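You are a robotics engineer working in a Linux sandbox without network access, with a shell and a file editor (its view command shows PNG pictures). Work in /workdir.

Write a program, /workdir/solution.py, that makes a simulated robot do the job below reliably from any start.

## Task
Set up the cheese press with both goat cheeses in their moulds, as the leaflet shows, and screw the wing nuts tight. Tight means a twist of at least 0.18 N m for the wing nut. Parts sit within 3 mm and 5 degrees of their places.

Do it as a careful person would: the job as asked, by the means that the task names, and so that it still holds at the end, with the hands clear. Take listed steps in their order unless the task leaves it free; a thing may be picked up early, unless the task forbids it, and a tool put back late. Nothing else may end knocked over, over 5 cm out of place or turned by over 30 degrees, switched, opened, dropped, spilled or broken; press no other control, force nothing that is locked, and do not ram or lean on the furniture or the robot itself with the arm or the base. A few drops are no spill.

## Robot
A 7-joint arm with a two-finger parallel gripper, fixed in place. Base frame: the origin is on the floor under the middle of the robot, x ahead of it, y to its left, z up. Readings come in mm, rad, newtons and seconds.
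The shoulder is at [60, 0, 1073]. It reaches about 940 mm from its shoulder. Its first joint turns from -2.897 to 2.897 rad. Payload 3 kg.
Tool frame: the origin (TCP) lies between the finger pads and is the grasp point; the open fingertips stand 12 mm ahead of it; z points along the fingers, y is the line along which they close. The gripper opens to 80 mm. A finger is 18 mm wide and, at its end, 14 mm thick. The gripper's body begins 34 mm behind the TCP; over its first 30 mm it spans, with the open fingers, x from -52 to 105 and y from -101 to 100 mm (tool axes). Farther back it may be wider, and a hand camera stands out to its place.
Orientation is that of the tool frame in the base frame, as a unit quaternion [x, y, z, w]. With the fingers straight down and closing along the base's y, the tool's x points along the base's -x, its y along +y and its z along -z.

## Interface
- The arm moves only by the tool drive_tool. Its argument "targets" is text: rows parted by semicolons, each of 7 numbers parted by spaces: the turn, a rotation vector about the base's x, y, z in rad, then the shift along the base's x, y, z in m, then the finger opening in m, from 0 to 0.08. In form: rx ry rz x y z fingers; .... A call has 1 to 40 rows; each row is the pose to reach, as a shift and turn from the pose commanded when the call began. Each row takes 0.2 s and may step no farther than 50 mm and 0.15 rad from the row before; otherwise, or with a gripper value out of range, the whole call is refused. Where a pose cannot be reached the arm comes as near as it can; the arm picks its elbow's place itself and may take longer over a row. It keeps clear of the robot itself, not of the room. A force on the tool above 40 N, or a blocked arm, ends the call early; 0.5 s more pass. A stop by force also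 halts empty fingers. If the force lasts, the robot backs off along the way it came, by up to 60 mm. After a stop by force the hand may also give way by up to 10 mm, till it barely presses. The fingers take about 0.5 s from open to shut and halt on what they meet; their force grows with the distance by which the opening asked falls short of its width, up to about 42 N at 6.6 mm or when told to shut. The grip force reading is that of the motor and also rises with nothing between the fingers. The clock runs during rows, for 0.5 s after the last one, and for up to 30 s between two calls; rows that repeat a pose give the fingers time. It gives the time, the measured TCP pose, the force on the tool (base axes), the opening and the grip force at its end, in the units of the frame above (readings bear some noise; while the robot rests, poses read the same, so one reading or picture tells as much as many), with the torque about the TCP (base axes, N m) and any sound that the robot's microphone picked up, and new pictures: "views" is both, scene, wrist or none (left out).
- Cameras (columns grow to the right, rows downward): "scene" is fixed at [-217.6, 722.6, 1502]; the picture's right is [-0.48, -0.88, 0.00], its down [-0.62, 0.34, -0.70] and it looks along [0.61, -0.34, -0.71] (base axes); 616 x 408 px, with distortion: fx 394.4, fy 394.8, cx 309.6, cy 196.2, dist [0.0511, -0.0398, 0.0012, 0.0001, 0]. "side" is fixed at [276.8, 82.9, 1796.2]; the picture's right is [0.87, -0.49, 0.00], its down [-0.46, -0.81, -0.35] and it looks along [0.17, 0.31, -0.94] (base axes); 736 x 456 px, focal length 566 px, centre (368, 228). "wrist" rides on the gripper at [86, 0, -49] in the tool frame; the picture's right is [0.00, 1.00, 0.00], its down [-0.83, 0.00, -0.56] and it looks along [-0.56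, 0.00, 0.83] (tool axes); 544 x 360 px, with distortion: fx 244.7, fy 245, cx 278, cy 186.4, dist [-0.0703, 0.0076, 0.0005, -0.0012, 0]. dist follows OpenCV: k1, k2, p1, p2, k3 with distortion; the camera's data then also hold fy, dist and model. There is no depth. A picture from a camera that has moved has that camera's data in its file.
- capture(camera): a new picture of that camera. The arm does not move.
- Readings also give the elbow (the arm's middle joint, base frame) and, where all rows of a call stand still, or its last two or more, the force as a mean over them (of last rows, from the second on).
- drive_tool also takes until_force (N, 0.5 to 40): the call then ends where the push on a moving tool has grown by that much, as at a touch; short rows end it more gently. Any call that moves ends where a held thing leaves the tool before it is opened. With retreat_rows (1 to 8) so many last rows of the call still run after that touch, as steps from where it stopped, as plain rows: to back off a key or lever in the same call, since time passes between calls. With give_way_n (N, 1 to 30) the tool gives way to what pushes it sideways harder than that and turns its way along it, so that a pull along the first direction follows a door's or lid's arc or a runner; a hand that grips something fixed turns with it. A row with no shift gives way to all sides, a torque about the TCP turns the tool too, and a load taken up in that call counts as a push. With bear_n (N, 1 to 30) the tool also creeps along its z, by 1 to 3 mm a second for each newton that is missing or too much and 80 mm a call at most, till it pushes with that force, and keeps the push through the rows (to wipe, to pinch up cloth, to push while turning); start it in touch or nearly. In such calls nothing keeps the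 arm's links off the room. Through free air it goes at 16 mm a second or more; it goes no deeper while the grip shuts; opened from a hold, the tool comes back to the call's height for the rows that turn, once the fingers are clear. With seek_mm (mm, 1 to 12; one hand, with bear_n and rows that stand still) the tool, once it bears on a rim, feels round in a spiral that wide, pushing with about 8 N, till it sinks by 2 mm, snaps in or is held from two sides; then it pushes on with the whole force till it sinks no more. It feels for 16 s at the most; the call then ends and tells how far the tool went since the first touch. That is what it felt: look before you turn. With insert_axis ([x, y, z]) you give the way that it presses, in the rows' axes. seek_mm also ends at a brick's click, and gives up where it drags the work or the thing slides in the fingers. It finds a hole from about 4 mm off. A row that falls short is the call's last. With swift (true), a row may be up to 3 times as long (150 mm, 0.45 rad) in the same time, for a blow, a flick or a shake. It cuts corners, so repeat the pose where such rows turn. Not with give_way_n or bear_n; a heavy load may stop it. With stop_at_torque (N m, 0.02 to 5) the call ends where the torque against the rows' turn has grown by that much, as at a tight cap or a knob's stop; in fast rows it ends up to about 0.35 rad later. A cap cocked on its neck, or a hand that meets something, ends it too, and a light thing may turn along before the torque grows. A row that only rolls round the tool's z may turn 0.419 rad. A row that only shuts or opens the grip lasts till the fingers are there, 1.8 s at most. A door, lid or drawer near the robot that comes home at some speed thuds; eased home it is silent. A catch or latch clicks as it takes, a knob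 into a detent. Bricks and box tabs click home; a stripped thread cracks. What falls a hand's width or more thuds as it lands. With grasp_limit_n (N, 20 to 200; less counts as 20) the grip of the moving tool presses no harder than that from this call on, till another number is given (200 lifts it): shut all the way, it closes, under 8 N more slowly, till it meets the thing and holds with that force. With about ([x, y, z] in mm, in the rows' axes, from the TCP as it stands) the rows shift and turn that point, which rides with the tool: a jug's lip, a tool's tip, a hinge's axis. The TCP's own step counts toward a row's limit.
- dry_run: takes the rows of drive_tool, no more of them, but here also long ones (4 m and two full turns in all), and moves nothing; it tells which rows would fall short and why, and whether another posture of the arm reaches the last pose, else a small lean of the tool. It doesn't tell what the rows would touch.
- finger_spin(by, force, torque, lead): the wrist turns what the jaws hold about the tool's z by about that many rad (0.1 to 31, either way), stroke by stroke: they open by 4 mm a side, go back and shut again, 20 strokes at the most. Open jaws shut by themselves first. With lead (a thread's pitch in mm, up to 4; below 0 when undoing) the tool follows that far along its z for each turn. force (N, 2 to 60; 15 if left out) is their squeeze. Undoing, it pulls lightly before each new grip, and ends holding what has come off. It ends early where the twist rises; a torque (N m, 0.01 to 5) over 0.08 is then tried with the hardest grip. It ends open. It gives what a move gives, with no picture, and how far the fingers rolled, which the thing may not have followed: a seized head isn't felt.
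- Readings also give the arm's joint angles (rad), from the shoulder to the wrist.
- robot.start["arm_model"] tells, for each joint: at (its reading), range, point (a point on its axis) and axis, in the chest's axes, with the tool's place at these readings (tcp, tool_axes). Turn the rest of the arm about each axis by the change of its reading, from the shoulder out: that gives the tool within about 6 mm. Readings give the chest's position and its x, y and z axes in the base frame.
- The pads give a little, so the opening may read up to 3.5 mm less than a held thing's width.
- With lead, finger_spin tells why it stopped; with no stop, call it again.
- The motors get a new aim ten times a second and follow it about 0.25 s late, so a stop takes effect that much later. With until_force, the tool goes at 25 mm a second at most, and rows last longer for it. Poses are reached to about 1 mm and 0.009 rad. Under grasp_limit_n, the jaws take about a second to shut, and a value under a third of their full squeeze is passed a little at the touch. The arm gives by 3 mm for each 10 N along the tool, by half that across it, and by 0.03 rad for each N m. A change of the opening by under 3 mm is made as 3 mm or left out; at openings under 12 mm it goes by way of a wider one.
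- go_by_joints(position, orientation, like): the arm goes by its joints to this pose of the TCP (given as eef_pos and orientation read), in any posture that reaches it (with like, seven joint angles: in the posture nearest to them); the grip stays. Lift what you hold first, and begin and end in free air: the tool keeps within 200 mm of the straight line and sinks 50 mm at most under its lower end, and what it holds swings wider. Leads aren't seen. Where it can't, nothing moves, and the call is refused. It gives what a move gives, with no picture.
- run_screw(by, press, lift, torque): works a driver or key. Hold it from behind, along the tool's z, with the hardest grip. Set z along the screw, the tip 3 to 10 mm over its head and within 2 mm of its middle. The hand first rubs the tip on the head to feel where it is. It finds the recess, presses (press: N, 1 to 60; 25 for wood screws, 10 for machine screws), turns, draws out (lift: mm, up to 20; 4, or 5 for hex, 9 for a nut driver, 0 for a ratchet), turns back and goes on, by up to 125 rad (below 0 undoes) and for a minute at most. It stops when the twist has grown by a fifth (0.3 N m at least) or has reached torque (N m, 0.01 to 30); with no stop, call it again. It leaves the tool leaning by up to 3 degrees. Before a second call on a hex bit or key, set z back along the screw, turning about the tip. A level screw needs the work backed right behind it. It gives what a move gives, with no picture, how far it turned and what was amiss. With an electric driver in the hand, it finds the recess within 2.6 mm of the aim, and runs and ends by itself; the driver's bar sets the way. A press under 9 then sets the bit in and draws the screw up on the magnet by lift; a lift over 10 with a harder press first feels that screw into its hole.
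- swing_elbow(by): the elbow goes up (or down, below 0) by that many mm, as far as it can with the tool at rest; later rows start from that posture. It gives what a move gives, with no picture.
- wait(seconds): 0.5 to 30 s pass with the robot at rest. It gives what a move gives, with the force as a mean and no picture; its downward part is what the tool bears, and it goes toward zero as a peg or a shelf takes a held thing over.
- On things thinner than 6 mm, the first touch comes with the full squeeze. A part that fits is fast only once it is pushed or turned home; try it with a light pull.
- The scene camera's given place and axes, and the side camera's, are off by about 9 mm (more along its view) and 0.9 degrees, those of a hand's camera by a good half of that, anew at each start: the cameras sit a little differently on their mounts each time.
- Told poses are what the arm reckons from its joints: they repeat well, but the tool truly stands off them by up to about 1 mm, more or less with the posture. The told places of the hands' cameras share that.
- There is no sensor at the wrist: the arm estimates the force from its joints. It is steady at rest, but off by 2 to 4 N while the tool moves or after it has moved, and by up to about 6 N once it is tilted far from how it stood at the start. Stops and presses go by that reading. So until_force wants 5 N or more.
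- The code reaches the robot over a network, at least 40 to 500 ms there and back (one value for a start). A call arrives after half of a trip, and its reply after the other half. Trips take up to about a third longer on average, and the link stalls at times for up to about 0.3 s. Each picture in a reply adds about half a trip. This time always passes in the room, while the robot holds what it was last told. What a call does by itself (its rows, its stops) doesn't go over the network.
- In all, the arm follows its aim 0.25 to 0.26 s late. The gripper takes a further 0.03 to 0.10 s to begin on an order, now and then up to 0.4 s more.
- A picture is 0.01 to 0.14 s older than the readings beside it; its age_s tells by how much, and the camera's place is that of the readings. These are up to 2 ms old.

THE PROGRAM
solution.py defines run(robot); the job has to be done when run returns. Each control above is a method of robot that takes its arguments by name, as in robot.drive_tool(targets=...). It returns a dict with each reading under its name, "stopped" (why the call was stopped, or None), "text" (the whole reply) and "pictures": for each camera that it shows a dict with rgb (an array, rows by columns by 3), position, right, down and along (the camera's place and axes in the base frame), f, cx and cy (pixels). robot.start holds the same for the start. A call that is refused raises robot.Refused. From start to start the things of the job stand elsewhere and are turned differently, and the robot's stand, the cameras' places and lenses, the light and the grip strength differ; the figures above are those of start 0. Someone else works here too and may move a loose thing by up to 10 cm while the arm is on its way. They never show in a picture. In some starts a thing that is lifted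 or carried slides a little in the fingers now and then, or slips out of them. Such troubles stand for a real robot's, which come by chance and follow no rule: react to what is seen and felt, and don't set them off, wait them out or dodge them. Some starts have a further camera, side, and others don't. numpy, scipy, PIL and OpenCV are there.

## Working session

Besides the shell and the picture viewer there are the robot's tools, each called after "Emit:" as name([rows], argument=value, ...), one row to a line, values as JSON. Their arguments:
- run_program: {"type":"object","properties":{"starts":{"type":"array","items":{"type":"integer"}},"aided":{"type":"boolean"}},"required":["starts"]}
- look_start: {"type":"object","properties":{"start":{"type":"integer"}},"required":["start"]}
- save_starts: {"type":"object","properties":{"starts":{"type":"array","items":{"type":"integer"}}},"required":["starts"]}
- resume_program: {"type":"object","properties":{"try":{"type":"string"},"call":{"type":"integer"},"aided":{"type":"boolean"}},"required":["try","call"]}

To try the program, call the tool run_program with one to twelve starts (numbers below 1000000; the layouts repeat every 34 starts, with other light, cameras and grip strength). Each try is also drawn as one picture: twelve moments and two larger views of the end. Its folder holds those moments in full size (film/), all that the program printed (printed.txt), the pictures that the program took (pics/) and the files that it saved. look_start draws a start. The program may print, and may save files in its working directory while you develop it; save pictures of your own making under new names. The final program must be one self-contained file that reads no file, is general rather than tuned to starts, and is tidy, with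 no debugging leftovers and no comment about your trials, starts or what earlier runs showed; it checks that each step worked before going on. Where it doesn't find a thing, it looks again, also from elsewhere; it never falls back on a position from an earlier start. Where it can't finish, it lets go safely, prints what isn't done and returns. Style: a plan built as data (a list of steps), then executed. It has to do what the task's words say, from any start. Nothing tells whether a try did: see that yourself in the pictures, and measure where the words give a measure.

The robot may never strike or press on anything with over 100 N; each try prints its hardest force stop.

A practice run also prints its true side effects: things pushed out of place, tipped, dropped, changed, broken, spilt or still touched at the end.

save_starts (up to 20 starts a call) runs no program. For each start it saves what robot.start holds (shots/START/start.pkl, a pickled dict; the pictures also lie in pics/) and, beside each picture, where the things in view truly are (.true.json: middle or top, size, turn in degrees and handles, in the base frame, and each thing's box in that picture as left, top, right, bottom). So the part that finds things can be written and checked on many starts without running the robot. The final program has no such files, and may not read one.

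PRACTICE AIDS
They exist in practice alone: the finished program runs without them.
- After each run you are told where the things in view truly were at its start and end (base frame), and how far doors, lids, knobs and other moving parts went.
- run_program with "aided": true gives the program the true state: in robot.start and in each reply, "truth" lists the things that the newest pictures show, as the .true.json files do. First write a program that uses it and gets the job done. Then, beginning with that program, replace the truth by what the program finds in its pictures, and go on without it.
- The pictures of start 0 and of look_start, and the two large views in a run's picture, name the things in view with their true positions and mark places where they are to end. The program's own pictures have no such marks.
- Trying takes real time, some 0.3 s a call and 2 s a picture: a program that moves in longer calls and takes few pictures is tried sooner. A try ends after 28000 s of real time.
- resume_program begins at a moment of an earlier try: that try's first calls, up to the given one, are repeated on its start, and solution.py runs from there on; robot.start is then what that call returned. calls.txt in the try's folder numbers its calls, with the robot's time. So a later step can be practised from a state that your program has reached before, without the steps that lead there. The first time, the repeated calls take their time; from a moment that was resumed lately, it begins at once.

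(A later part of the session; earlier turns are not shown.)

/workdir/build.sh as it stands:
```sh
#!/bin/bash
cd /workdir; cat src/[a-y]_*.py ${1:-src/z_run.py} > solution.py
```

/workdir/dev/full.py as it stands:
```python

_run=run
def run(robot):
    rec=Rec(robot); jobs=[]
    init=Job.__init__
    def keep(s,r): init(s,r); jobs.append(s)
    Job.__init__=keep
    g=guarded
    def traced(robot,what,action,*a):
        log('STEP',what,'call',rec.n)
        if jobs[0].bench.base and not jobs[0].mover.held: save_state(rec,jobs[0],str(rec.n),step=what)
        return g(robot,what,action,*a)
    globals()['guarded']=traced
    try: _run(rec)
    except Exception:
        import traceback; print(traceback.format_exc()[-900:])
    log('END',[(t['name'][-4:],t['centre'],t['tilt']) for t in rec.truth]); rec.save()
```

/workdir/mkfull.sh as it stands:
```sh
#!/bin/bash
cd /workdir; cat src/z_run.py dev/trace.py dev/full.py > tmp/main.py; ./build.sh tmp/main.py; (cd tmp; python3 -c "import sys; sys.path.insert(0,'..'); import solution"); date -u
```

View /workdir/tmp/v.png

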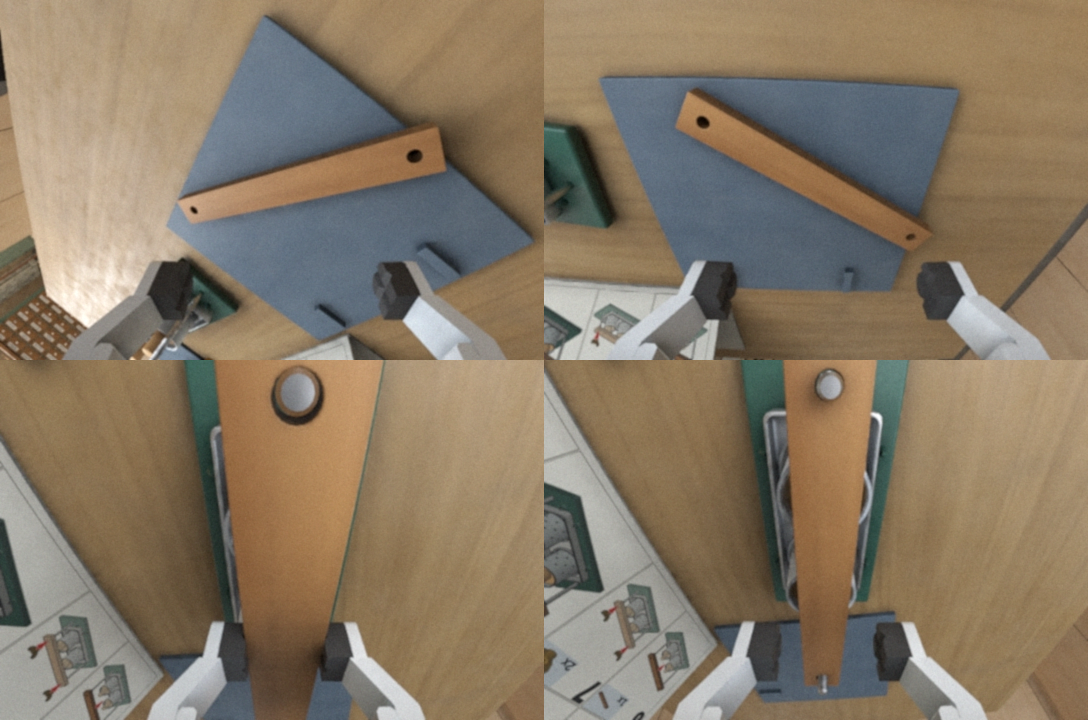

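```bash
cd /workdir && ./mkfull.sh && rm -rf tmp/src_034 && cp -r src tmp/src_034
```

```text
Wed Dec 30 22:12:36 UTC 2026
```

Emit:
run_program(starts=[68,69,70,71,73,75,80,81,82,83,88,97], aided=true)

```text
start 68: the program ran to its end; ended at 849 s after 312 calls; force stops 0; side effects: none; picture: runs/034_start68/film.png
truly, at the start (base frame, mm): cheese press base middle [510.0, 395.0, 802.0], turned -42.0 degrees; whey pan middle [196.0, 634.0, 757.0], turned -74.0 degrees; cheese mould middle [337.0, 666.0, 775.0], turned -127.0 degrees; fresh goat cheese middle [633.0, 224.0, 765.0], turned -45.0 degrees; wooden follower middle [827.0, 294.0, 768.0], turned 76.0 degrees; cheese mould middle [411.0, 576.0, 775.0], turned -86.0 degrees; fresh goat cheese middle [697.0, 160.0, 765.0], turned -45.0 degrees; wooden follower middle [744.0, 352.0, 768.0], turned 27.0 degrees; pressure bar middle [411.0, 701.0, 763.0], turned -45.0 degrees; wing nut middle [692.0, 286.0, 757.0], turned 172.0 degrees; wing nut middle [742.0, 114.0, 749.0], turned 64.0 degrees; mould board middle [343.0, 634.0, 748.0], turned -45.0 degrees
truly, at the end (base frame, mm): cheese press base middle [510.0, 395.0, 802.0], turned -42.0 degrees; whey pan middle [510.0, 395.0, 764.0], turned -42.0 degrees; cheese mould middle [542.0, 366.0, 786.0], turned -158.0 degrees; fresh goat cheese middle [481.0, 423.0, 780.0], turned -35.0 degrees; wooden follower middle [543.0, 366.0, 817.0], turned -155.0 degrees; cheese mould middle [479.0, 423.0, 786.0], turned 102.0 degrees; fresh goat cheese middle [542.0, 366.0, 780.0], turned -50.0 degrees; wooden follower middle [480.0, 423.0, 817.0], turned -138.0 degrees; pressure bar middle [511.0, 395.0, 844.0], turned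 -42.0 degrees; wing nut middle [586.0, 327.0, 863.0], turned 27.0 degrees; wing nut middle [435.0, 463.0, 863.0], turned -91.0 degrees; curd board middle [712.0, 247.0, 744.0], turned -46.0 degrees; cheese press leaflet middle [749.0, 605.0, 873.0], turned -47.0 degrees; mould board middle [343.0, 634.0, 748.0], turned -45.0 degrees
Looking for the cheese again.
The nut took a twist of 0.42 N m.
The nut took a twist of 0.47 N m.
The press is set up and both nuts are tight.

start 69: the program ran to its end; ended at 778 s after 285 calls; force stops 0; side effects: none; picture: runs/034_start69/film.png
truly, at the start (base frame, mm): cheese press base middle [553.0, -189.0, 802.0], turned -94.0 degrees; whey pan middle [463.0, 56.0, 757.0], turned -68.0 degrees; cheese mould middle [625.0, 131.0, 775.0], turned -174.0 degrees; fresh goat cheese middle [671.0, -462.0, 765.0], turned -125.0 degrees; wooden follower middle [573.0, -413.0, 768.0], turned 108.0 degrees; cheese mould middle [484.0, 198.0, 775.0], turned 24.0 degrees; fresh goat cheese middle [506.0, -480.0, 765.0], turned -90.0 degrees; wooden follower middle [589.0, -480.0, 768.0], turned -90.0 degrees; pressure bar middle [684.0, 96.0, 763.0], turned -93.0 degrees; wing nut middle [694.0, -333.0, 749.0], turned -63.0 degrees; wing nut middle [697.0, -535.0, 749.0], turned 159.0 degrees; mould board middle [589.0, 101.0, 748.0], turned -93.0 degrees
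truly, at the end (base frame, mm): cheese press base middle [552.0, -188.0, 802.0], turned -94.0 degrees; whey pan middle [552.0, -188.0, 764.0], turned 86.0 degrees; cheese mould middle [550.0, -229.0, 786.0], turned -63.0 degrees; fresh goat cheese middle [550.0, -228.0, 780.0], turned 155.0 degrees; wooden follower middle [556.0, -145.0, 817.0], turned 89.0 degrees; cheese mould middle [556.0, -145.0, 786.0], turned -62.0 degrees; fresh goat cheese middle [556.0, -144.0, 780.0], turned -165.0 degrees; wooden follower middle [550.0, -230.0, 817.0], turned 32.0 degrees; pressure bar middle [552.0, -188.0, 844.0], turned 86.0 degrees; wing nut middle [559.0, -86.0, 862.0], turned 36.0 degrees; wing nut middle [544.0, -290.0, 864.0], turned -23.0 degrees; cheese press leaflet middle [843.0, -195.0, 873.0], turned -89.0 degrees; curd board middle [581.0, -434.0, 744.0], turned -90.0 degrees; mould board middle [589.0, 101.0, 748.0], turned -93.0 degrees
Looking for the mould again.
The nut took a twist of 0.42 N m.
The nut took a twist of 0.42 N m.
The press is set up and both nuts are tight.

start 70: the program ran to its end; ended at 927 s after 326 calls; force stops 0; side effects: none; picture: runs/034_start70/film.png
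truly, at the start (base frame, mm): cheese press base middle [573.0, 319.0, 802.0], turned -45.0 degrees; whey pan middle [304.0, 486.0, 756.0], turned 165.0 degrees; cheese mould middle [341.0, 667.0, 775.0], turned 171.0 degrees; fresh goat cheese middle [704.0, 153.0, 765.0], turned -45.0 degrees; wooden follower middle [763.0, 212.0, 768.0], turned -45.0 degrees; cheese mould middle [430.0, 588.0, 775.0], turned 43.0 degrees; fresh goat cheese middle [776.0, 6.0, 761.0], turned 119.0 degrees; wooden follower middle [817.0, 175.0, 768.0], turned -126.0 degrees; pressure bar middle [453.0, 662.0, 763.0], turned -44.0 degrees; wing nut middle [747.0, 316.0, 749.0], turned -13.0 degrees; wing nut middle [904.0, 169.0, 757.0], turned 35.0 degrees; mould board middle [388.0, 594.0, 748.0], turned -44.0 degrees
truly, at the end (base frame, mm): cheese press base middle [576.0, 317.0, 802.0], turned -45.0 degrees; whey pan middle [576.0, 317.0, 764.0], turned 135.0 degrees; cheese mould middle [607.0, 287.0, 786.0], turned -97.0 degrees; fresh goat cheese middle [548.0, 347.0, 780.0], turned 148.0 degrees; wooden follower middle [548.0, 348.0, 817.0], turned 2.0 degrees; cheese mould middle [547.0, 347.0, 786.0], turned -86.0 degrees; fresh goat cheese middle [609.0, 288.0, 780.0], turned 131.0 degrees; wooden follower middle [608.0, 287.0, 817.0], turned 67.0 degrees; pressure bar middle [576.0, 317.0, 844.0], turned -46.0 degrees; wing nut middle [504.0, 389.0, 863.0], turned 14.0 degrees; wing nut middle [647.0, 244.0, 863.0], turned -104.0 degrees; cheese press leaflet middle [803.0, 541.0, 873.0], turned -46.0 degrees; curd board middle [789.0, 175.0, 744.0], turned -45.0 degrees; mould board middle [388.0, 594.0, 748.0], turned -44.0 degrees
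Looking for the mould again.
The nut took a twist of 0.51 N m.
The nut took a twist of 0.49 N m.
The press is set up and both nuts are tight.

start 71: the program ran to its end; ended at 817 s after 306 calls; force stops 0; side effects: none; picture: runs/034_start71/film.png
truly, at the start (base frame, mm): cheese press base middle [581.0, -30.0, 802.0], turned -90.0 degrees; whey pan middle [527.0, 183.0, 757.0], turned -3.0 degrees; cheese mould middle [523.0, 327.0, 775.0], turned -103.0 degrees; fresh goat cheese middle [556.0, -240.0, 765.0], turned -90.0 degrees; wooden follower middle [618.0, -207.0, 768.0], turned 2.0 degrees; cheese mould middle [623.0, 352.0, 775.0], turned -69.0 degrees; fresh goat cheese middle [556.0, -330.0, 765.0], turned -90.0 degrees; wooden follower middle [630.0, -393.0, 765.0], turned -176.0 degrees; pressure bar middle [672.0, 155.0, 755.0], turned -93.0 degrees; wing nut middle [699.0, -308.0, 757.0], turned -175.0 degrees; wing nut middle [760.0, -191.0, 749.0], turned 81.0 degrees; curd board middle [631.0, -285.0, 744.0], turned -90.0 degrees
truly, at the end (base frame, mm): cheese press base middle [581.0, -30.0, 802.0], turned -90.0 degrees; whey pan middle [581.0, -30.0, 764.0], turned -90.0 degrees; cheese mould middle [582.0, 11.0, 786.0], turned -165.0 degrees; fresh goat cheese middle [582.0, 12.0, 780.0], turned -76.0 degrees; wooden follower middle [582.0, 12.0, 817.0], turned 39.0 degrees; cheese mould middle [581.0, -72.0, 786.0], turned -13.0 degrees; fresh goat cheese middle [581.0, -73.0, 780.0], turned -8.0 degrees; wooden follower middle [581.0, -71.0, 817.0], turned -17.0 degrees; pressure bar middle [582.0, -29.0, 844.0], turned -90.0 degrees; wing nut middle [581.0, 72.0, 863.0], turned -76.0 degrees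; wing nut middle [581.0, -132.0, 863.0], turned -100.0 degrees; cheese press leaflet middle [896.0, -18.0, 873.0], turned -91.0 degrees; mould board middle [641.0, 255.0, 748.0], turned -90.0 degrees; curd board middle [631.0, -285.0, 744.0], turned -90.0 degrees
Trying to stand the right mould in the pan: the mould did not come up as it was held.
Looking for the mould again.
Trying to put a cheese into the right mould: the hand was stopped on its way (stopped in row 11: the held thing left the tool; the commanded pose is now the measured one).
Looking for the cheese again.
The nut took a twist of 0.52 N m.
The nut took a twist of 0.44 N m.
The press is set up and both nuts are tight.

start 73: the program ran to its end; ended at 807 s after 311 calls; force stops 0; side effects: none; picture: runs/034_start73/film.png
truly, at the start (base frame, mm): cheese press base middle [588.0, -75.0, 802.0], turned -91.0 degrees; whey pan middle [541.0, 239.0, 757.0], turned -104.0 degrees; cheese mould middle [671.0, 292.0, 775.0], turned 151.0 degrees; fresh goat cheese middle [556.0, -290.0, 765.0], turned -90.0 degrees; wooden follower middle [649.0, -241.0, 768.0], turned -101.0 degrees; cheese mould middle [528.0, 98.0, 775.0], turned -79.0 degrees; fresh goat cheese middle [556.0, -380.0, 765.0], turned -90.0 degrees; wooden follower middle [638.0, -448.0, 764.0], turned 81.0 degrees; pressure bar middle [736.0, 205.0, 763.0], turned -90.0 degrees; wing nut middle [684.0, -363.0, 757.0], turned -122.0 degrees; wing nut middle [758.0, -437.0, 749.0], turned 144.0 degrees; mould board middle [641.0, 205.0, 748.0], turned -90.0 degrees
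truly, at the end (base frame, mm): cheese press base middle [587.0, -76.0, 802.0], turned -91.0 degrees; whey pan middle [588.0, -76.0, 764.0], turned -91.0 degrees; cheese mould middle [589.0, -118.0, 786.0], turned -120.0 degrees; fresh goat cheese middle [591.0, -33.0, 780.0], turned 90.0 degrees; wooden follower middle [590.0, -34.0, 817.0], turned -73.0 degrees; cheese mould middle [589.0, -34.0, 786.0], turned 170.0 degrees; fresh goat cheese middle [590.0, -118.0, 780.0], turned -135.0 degrees; wooden follower middle [590.0, -118.0, 817.0], turned -126.0 degrees; pressure bar middle [588.0, -75.0, 844.0], turned -91.0 degrees; wing nut middle [588.0, 26.0, 864.0], turned 123.0 degrees; wing nut middle [586.0, -178.0, 862.0], turned 167.0 degrees; mould board middle [641.0, 205.0, 748.0], turned -90.0 degrees; curd board middle [631.0, -335.0, 744.0], turned -90.0 degrees; cheese press leaflet middle [899.0, -94.0, 873.0], turned -91.0 degrees
The bar stuck 3 mm above its place.
The bar stuck 3 mm above its place.
The bar stuck 4 mm above its place.
The bar stuck 4 mm above its place.
The nut took a twist of 0.42 N m.
The nut took a twist of 0.42 N m.
The press is set up and both nuts are tight.

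start 75: the program ran to its end; ended at 1244 s after 511 calls; force stops 0; side effects: none; picture: runs/034_start75/film.png
truly, at the start (base frame, mm): cheese press base middle [597.0, -85.0, 802.0], turned -94.0 degrees; whey pan middle [533.0, 202.0, 757.0], turned 79.0 degrees; cheese mould middle [657.0, 302.0, 775.0], turned 82.0 degrees; fresh goat cheese middle [618.0, -332.0, 765.0], turned -101.0 degrees; wooden follower middle [724.0, -224.0, 765.0], turned -94.0 degrees; cheese mould middle [658.0, 127.0, 775.0], turned 124.0 degrees; fresh goat cheese middle [754.0, -382.0, 763.0], turned -9.0 degrees; wooden follower middle [629.0, -422.0, 768.0], turned -141.0 degrees; pressure bar middle [736.0, 205.0, 763.0], turned -90.0 degrees; wing nut middle [713.0, -290.0, 760.0], turned -90.0 degrees; wing nut middle [753.0, -297.0, 750.0], turned -82.0 degrees; curd board middle [631.0, -335.0, 744.0], turned -90.0 degrees
truly, at the end (base frame, mm): cheese press base middle [597.0, -85.0, 802.0], turned -94.0 degrees; whey pan middle [598.0, -85.0, 764.0], turned 86.0 degrees; cheese mould middle [595.0, -127.0, 786.0], turned -152.0 degrees; fresh goat cheese middle [601.0, -45.0, 780.0], turned -72.0 degrees; wooden follower middle [724.0, -223.0, 765.0], turned -94.0 degrees; cheese mould middle [601.0, -43.0, 786.0], turned -44.0 degrees; fresh goat cheese middle [640.0, -328.0, 765.0], turned -112.0 degrees; wooden follower middle [629.0, -422.0, 768.0], turned -141.0 degrees; pressure bar middle [736.0, 205.0, 763.0], turned -90.0 degrees; wing nut middle [713.0, -290.0, 760.0], turned -90.0 degrees; wing nut middle [753.0, -297.0, 750.0], turned -82.0 degrees; curd board middle [631.0, -335.0, 744.0], turned -90.0 degrees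; cheese press leaflet middle [890.0, -63.0, 873.0], turned -88.0 degrees
ng left the tool; the commanded pose is now the measured one).
Looking for the mould again.
The cheese stuck 18 mm above its place.
The cheese stuck 18 mm above its place.
The cheese stuck 18 mm above its place.
The cheese stuck 17 mm above its place.
The cheese stuck 17 mm above its place.
The cheese stuck 16 mm above its place.
Trying to put a cheese into the right mould: the cheese does not go down into its place.
Looking for the cheese again.
The cheese stuck 16 mm above its place.
The cheese stuck 17 mm above its place.
The cheese stuck 17 mm above its place.
The cheese stuck 16 mm above its place.
The cheese stuck 16 mm above its place.
The cheese stuck 16 mm above its place.
Trying to put a cheese into the right mould: the cheese does not go down into its place.
Looking for the cheese again.
The cheese stuck 18 mm above its place.
The cheese stuck 17 mm above its place.
The cheese stuck 17 mm above its place.
The cheese stuck 17 mm above its place.
The cheese stuck 17 mm above its place.
The cheese stuck 16 mm above its place.
Trying to put a cheese into the right mould: the cheese does not go down into its place.
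Looking for the cheese again.
The cheese stuck 18 mm above its place.
The cheese stuck 17 mm above its place.
The cheese stuck 17 mm above its place.
The cheese stuck 17 mm above its place.
The cheese stuck 16 mm above its place.
The cheese stuck 16 mm above its place.
Trying to put a cheese into the right mould: the cheese does not go down into its place.
Looking for the cheese again.
The cheese stuck 17 mm above its place.
The cheese stuck 15 mm above its place.
The cheese stuck 11 mm above its place.
Trying to put a cheese into the right mould: the cheese can't be put down as it now sits in the fingers.
Looking for the cheese again.
Trying to put a cheese into the right mould: the cheese does not stay in its place.
Trying to put a cheese into the right mould: the hand was stopped on its way (stopped in row 26: the held thing left the tool; the commanded pose is now the measured one).
Looking for the cheese again.
Trying to put a cheese into the right mould: the cheese does not stay in its place.
Not done: put a cheese into the right mould; put a follower on the left cheese; put a follower on the right cheese; lay the bar over the rods; set a wing nut on the left rod; set a wing nut on the right rod; run the left nut down to the bar; run the right nut down to the bar; tighten the right nut; tighten the left nut; check the finished press

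start 80: the program ran to its end; ended at 883 s after 330 calls; force stops 0; side effects: none; picture: runs/034_start80/film.png
truly, at the start (base frame, mm): cheese press base middle [378.0, 552.0, 802.0], turned -43.0 degrees; whey pan middle [156.0, 662.0, 757.0], turned -99.0 degrees; cheese mould middle [100.0, 806.0, 775.0], turned -40.0 degrees; fresh goat cheese middle [492.0, 365.0, 765.0], turned -45.0 degrees; wooden follower middle [551.0, 424.0, 768.0], turned -45.0 degrees; cheese mould middle [254.0, 749.0, 775.0], turned -45.0 degrees; fresh goat cheese middle [556.0, 301.0, 765.0], turned -45.0 degrees; wooden follower middle [635.0, 366.0, 768.0], turned 18.0 degrees; pressure bar middle [269.0, 842.0, 763.0], turned -45.0 degrees; wing nut middle [602.0, 210.0, 749.0], turned -170.0 degrees; wing nut middle [731.0, 414.0, 749.0], turned 145.0 degrees; curd board middle [577.0, 386.0, 744.0], turned -45.0 degrees
truly, at the end (base frame, mm): cheese press base middle [378.0, 552.0, 802.0], turned -43.0 degrees; whey pan middle [379.0, 552.0, 764.0], turned -43.0 degrees; cheese mould middle [347.0, 582.0, 786.0], turned -35.0 degrees; fresh goat cheese middle [348.0, 582.0, 780.0], turned -43.0 degrees; wooden follower middle [411.0, 525.0, 817.0], turned 138.0 degrees; cheese mould middle [410.0, 525.0, 786.0], turned -70.0 degrees; fresh goat cheese middle [410.0, 527.0, 780.0], turned 109.0 degrees; wooden follower middle [347.0, 583.0, 817.0], turned 38.0 degrees; pressure bar middle [379.0, 552.0, 844.0], turned -43.0 degrees; wing nut middle [303.0, 621.0, 863.0], turned -6.0 degrees; wing nut middle [453.0, 483.0, 863.0], turned -8.0 degrees; cheese press leaflet middle [596.0, 744.0, 873.0], turned -47.0 degrees; mould board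 middle [203.0, 776.0, 748.0], turned -45.0 degrees; curd board middle [577.0, 386.0, 744.0], turned -45.0 degrees
Trying to stand the left mould in the pan: the hand was stopped on its way (stopped in row 22: the held thing left the tool; the commanded pose is now the measured one).
Looking for the mould again.
Trying to put a follower on the left cheese: the follower is not where it was.
Looking for the follower again.
The nut took a twist of 0.48 N m.
The nut took a twist of 0.43 N m.
The press is set up and both nuts are tight.

start 81: the program ran to its end; ended at 694 s after 267 calls; force stops 0; side effects: none; picture: runs/034_start81/film.png
truly, at the start (base frame, mm): cheese press base middle [595.0, -88.0, 802.0], turned -93.0 degrees; whey pan middle [518.0, 231.0, 757.0], turned 157.0 degrees; cheese mould middle [653.0, 288.0, 775.0], turned 6.0 degrees; fresh goat cheese middle [556.0, -290.0, 765.0], turned -90.0 degrees; wooden follower middle [639.0, -290.0, 768.0], turned -90.0 degrees; cheese mould middle [659.0, 150.0, 775.0], turned -90.0 degrees; fresh goat cheese middle [556.0, -380.0, 765.0], turned -90.0 degrees; wooden follower middle [617.0, -395.0, 768.0], turned 3.0 degrees; pressure bar middle [741.0, 181.0, 763.0], turned -91.0 degrees; wing nut middle [704.0, -254.0, 757.0], turned -97.0 degrees; wing nut middle [762.0, -250.0, 752.0], turned -95.0 degrees
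truly, at the end (base frame, mm): cheese press base middle [595.0, -88.0, 802.0], turned -93.0 degrees; whey pan middle [595.0, -89.0, 764.0], turned 87.0 degrees; cheese mould middle [592.0, -131.0, 786.0], turned 105.0 degrees; fresh goat cheese middle [598.0, -45.0, 780.0], turned 173.0 degrees; wooden follower middle [598.0, -46.0, 817.0], turned -50.0 degrees; cheese mould middle [598.0, -47.0, 786.0], turned -115.0 degrees; fresh goat cheese middle [590.0, -131.0, 780.0], turned -85.0 degrees; wooden follower middle [593.0, -132.0, 816.0], turned -145.0 degrees; pressure bar middle [595.0, -89.0, 843.0], turned -92.0 degrees; wing nut middle [599.0, 13.0, 863.0], turned -83.0 degrees; wing nut middle [590.0, -190.0, 862.0], turned 166.0 degrees; cheese press leaflet middle [893.0, -86.0, 873.0], turned -86.0 degrees; curd board middle [631.0, -335.0, 744.0], turned -90.0 degrees; mould board middle [641.0, 205.0, 748.0], turned -90.0 degrees
The nut took a twist of 0.45 N m.
The nut took a twist of 0.42 N m.
The press is set up and both nuts are tight.

start 82: the program ran to its end; ended at 1076 s after 353 calls; force stops 0; side effects: none; picture: runs/034_start82/film.png
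truly, at the start (base frame, mm): cheese press base middle [580.0, -84.0, 802.0], turned -93.0 degrees; whey pan middle [521.0, 163.0, 757.0], turned 65.0 degrees; cheese mould middle [661.0, 273.0, 775.0], turned -92.0 degrees; fresh goat cheese middle [556.0, -290.0, 765.0], turned -90.0 degrees; wooden follower middle [624.0, -291.0, 768.0], turned -159.0 degrees; cheese mould middle [644.0, 195.0, 775.0], turned 145.0 degrees; fresh goat cheese middle [733.0, -283.0, 765.0], turned 175.0 degrees; wooden follower middle [644.0, -371.0, 768.0], turned 90.0 degrees; pressure bar middle [736.0, 215.0, 763.0], turned -92.0 degrees; wing nut middle [565.0, -442.0, 749.0], turned -171.0 degrees; wing nut middle [732.0, -399.0, 757.0], turned -138.0 degrees; mould board middle [641.0, 219.0, 748.0], turned -92.0 degrees
truly, at the end (base frame, mm): cheese press base middle [579.0, -84.0, 802.0], turned -94.0 degrees; whey pan middle [580.0, -84.0, 764.0], turned 86.0 degrees; cheese mould middle [583.0, -43.0, 786.0], turned -19.0 degrees; fresh goat cheese middle [583.0, -43.0, 780.0], turned 137.0 degrees; wooden follower middle [583.0, -41.0, 817.0], turned -139.0 degrees; cheese mould middle [578.0, -126.0, 786.0], turned 152.0 degrees; fresh goat cheese middle [578.0, -124.0, 780.0], turned 29.0 degrees; wooden follower middle [579.0, -126.0, 817.0], turned -61.0 degrees; pressure bar middle [580.0, -83.0, 844.0], turned -94.0 degrees; wing nut middle [586.0, 18.0, 863.0], turned -99.0 degrees; wing nut middle [573.0, -186.0, 863.0], turned -37.0 degrees; cheese press leaflet middle [903.0, -39.0, 873.0], turned -90.0 degrees; curd board middle [629.0, -336.0, 744.0], turned -91.0 degrees; mould board middle [641.0, 219.0, 748.0], turned -92.0 degrees
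Trying to stand the left mould in the pan: the hand was stopped on its way (stopped in row 4: the held thing left the tool; the commanded pose is now the measured one).
Looking for the mould again.
Trying to stand the left mould in the pan: the hand was stopped on its way (stopped in row 12: the held thing left the tool; the commanded pose is now the measured one).
Looking for the mould again.
Trying to set a wing nut on the right rod: the nut did not come up as it was held.
Looking for the nut again.
The nut took a twist of 0.42 N m.
The nut took a twist of 0.45 N m.
The press is set up and both nuts are tight.

start 83: the program ran to its end; ended at 844 s after 319 calls; force stops 0; side effects: none; picture: runs/034_start83/film.png
truly, at the start (base frame, mm): cheese press base middle [513.0, 405.0, 802.0], turned -42.0 degrees; whey pan middle [231.0, 593.0, 757.0], turned 119.0 degrees; cheese mould middle [332.0, 652.0, 775.0], turned 125.0 degrees; fresh goat cheese middle [634.0, 223.0, 765.0], turned -45.0 degrees; wooden follower middle [739.0, 260.0, 768.0], turned 7.0 degrees; cheese mould middle [282.0, 723.0, 775.0], turned -64.0 degrees; fresh goat cheese middle [697.0, 160.0, 765.0], turned -45.0 degrees; wooden follower middle [774.0, 180.0, 768.0], turned 106.0 degrees; pressure bar middle [411.0, 701.0, 763.0], turned -45.0 degrees; wing nut middle [661.0, 318.0, 757.0], turned 49.0 degrees; wing nut middle [818.0, 322.0, 749.0], turned -117.0 degrees; mould board middle [344.0, 634.0, 748.0], turned -45.0 degrees
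truly, at the end (base frame, mm): cheese press base middle [512.0, 405.0, 802.0], turned -42.0 degrees; whey pan middle [512.0, 405.0, 764.0], turned 138.0 degrees; cheese mould middle [481.0, 433.0, 786.0], turned -114.0 degrees; fresh goat cheese middle [482.0, 434.0, 780.0], turned -14.0 degrees; wooden follower middle [482.0, 433.0, 817.0], turned 21.0 degrees; cheese mould middle [544.0, 377.0, 786.0], turned 59.0 degrees; fresh goat cheese middle [544.0, 377.0, 780.0], turned -30.0 degrees; wooden follower middle [545.0, 378.0, 817.0], turned -32.0 degrees; pressure bar middle [513.0, 406.0, 844.0], turned -42.0 degrees; wing nut middle [436.0, 472.0, 863.0], turned 180.0 degrees; wing nut middle [589.0, 337.0, 862.0], turned 176.0 degrees; cheese press leaflet middle [696.0, 655.0, 873.0], turned -49.0 degrees; mould board middle [344.0, 634.0, 748.0], turned -45.0 degrees; curd board middle [718.0, 245.0, 744.0], turned -45.0 degrees
Looking for the nut again.
The nut took a twist of 0.56 N m.
The nut took a twist of 0.45 N m.
The press is set up and both nuts are tight.

start 88: the program ran to its end; ended at 859 s after 292 calls; force stops 1, the hardest at 51 N; side effects: none; picture: runs/034_start88/film.png
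truly, at the start (base frame, mm): cheese press base middle [600.0, -25.0, 802.0], turned -90.0 degrees; whey pan middle [501.0, 206.0, 756.0], turned 176.0 degrees; cheese mould middle [659.0, 310.0, 775.0], turned -90.0 degrees; fresh goat cheese middle [556.0, -240.0, 765.0], turned -90.0 degrees; wooden follower middle [748.0, -172.0, 764.0], turned -177.0 degrees; cheese mould middle [663.0, 219.0, 775.0], turned -26.0 degrees; fresh goat cheese middle [625.0, -368.0, 765.0], turned 139.0 degrees; wooden follower middle [675.0, -268.0, 768.0], turned 92.0 degrees; pressure bar middle [777.0, 331.0, 754.0], turned 112.0 degrees; wing nut middle [619.0, -187.0, 756.0], turned 120.0 degrees; wing nut middle [710.0, -352.0, 757.0], turned -60.0 degrees; curd board middle [631.0, -285.0, 744.0], turned -90.0 degrees
truly, at the end (base frame, mm): cheese press base middle [600.0, -26.0, 802.0], turned -90.0 degrees; whey pan middle [600.0, -26.0, 764.0], turned 90.0 degrees; cheese mould middle [600.0, -67.0, 786.0], turned -44.0 degrees; fresh goat cheese middle [598.0, 18.0, 780.0], turned 129.0 degrees; wooden follower middle [600.0, -68.0, 817.0], turned -148.0 degrees; cheese mould middle [599.0, 17.0, 786.0], turned -96.0 degrees; fresh goat cheese middle [600.0, -67.0, 780.0], turned -62.0 degrees; wooden follower middle [599.0, 17.0, 817.0], turned 121.0 degrees; pressure bar middle [601.0, -26.0, 844.0], turned -90.0 degrees; wing nut middle [600.0, -128.0, 862.0], turned 124.0 degrees; wing nut middle [599.0, 76.0, 863.0], turned 23.0 degrees; cheese press leaflet middle [895.0, -25.0, 873.0], turned -90.0 degrees; curd board middle [631.0, -286.0, 744.0], turned -90.0 degrees; mould board middle [641.0, 255.0, 748.0], turned -90.0 degrees
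Trying to lay the bar over the rods: the hand was stopped on its way (stopped in row 22: the force on the tool passed its limit at 51 N (the readings are from after the stop); the commanded pose is now the measured one).
Looking for the bar again.
Trying to set a wing nut on the left rod: the nut can't be put down as it now sits in the fingers.
Looking for the nut again.
The nut stuck 3 mm above its place.
The nut took a twist of 0.42 N m.
The nut took a twist of 0.47 N m.
The press is set up and both nuts are tight.

start 97: the program ran to its end; ended at 826 s after 293 calls; force stops 0; side effects: none; picture: runs/034_start97/film.png
truly, at the start (base frame, mm): cheese press base middle [533.0, -83.0, 802.0], turned -88.0 degrees; whey pan middle [460.0, 162.0, 756.0], turned -128.0 degrees; cheese mould middle [602.0, 224.0, 775.0], turned -163.0 degrees; fresh goat cheese middle [589.0, -444.0, 762.0], turned -90.0 degrees; wooden follower middle [603.0, -254.0, 768.0], turned -106.0 degrees; cheese mould middle [677.0, 62.0, 773.0], turned -155.0 degrees; fresh goat cheese middle [453.0, -441.0, 761.0], turned 101.0 degrees; wooden follower middle [586.0, -340.0, 768.0], turned -145.0 degrees; pressure bar middle [587.0, 355.0, 747.0], turned -179.0 degrees; wing nut middle [704.0, -334.0, 749.0], turned -53.0 degrees; wing nut middle [705.0, -431.0, 749.0], turned -5.0 degrees; curd board middle [581.0, -335.0, 744.0], turned -90.0 degrees
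truly, at the end (base frame, mm): cheese press base middle [532.0, -83.0, 802.0], turned -89.0 degrees; whey pan middle [533.0, -83.0, 764.0], turned -89.0 degrees; cheese mould middle [532.0, -41.0, 786.0], turned 27.0 degrees; fresh goat cheese middle [531.0, -125.0, 780.0], turned -65.0 degrees; wooden follower middle [533.0, -41.0, 817.0], turned -97.0 degrees; cheese mould middle [533.0, -126.0, 786.0], turned 4.0 degrees; fresh goat cheese middle [534.0, -40.0, 780.0], turned -34.0 degrees; wooden follower middle [533.0, -126.0, 817.0], turned -128.0 degrees; pressure bar middle [532.0, -83.0, 844.0], turned 91.0 degrees; wing nut middle [530.0, 19.0, 863.0], turned 11.0 degrees; wing nut middle [534.0, -185.0, 862.0], turned -157.0 degrees; curd board middle [581.0, -335.0, 744.0], turned -90.0 degrees; cheese press leaflet middle [857.0, -93.0, 873.0], turned -89.0 degrees; mould board middle [591.0, 205.0, 748.0], turned -90.0 degrees
Looking for the mould again.
The nut took a twist of 0.42 N m.
The nut took a twist of 0.49 N m.
The press is set up and both nuts are tight.
```

```bash
cd /workdir && ls && wc -l src/* && ls -d 034* runs/034* 2>/dev/null | head -30
```

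```text
build.sh
cover.sh
dev
mk.sh
mkfull.sh
mkrest.sh
pics
runs
shots
solution.py
src
start0
tmp
  161 src/a_geom.py
  210 src/b_view.py
   65 src/c_shapes.py
  201 src/d_find.py
  158 src/e_arm.py
  144 src/f_room.py
  211 src/g_bench.py
   92 src/h_grips.py
  266 src/i_moves.py
   88 src/j_screw.py
  145 src/k_job.py
   43 src/z_run.py
 1784 total
runs/034_start68
runs/034_start69
runs/034_start70
runs/034_start71
runs/034_start73
runs/034_start75
runs/034_start80
runs/034_start81
runs/034_start82
runs/034_start83
runs/034_start88
runs/034_start97
```

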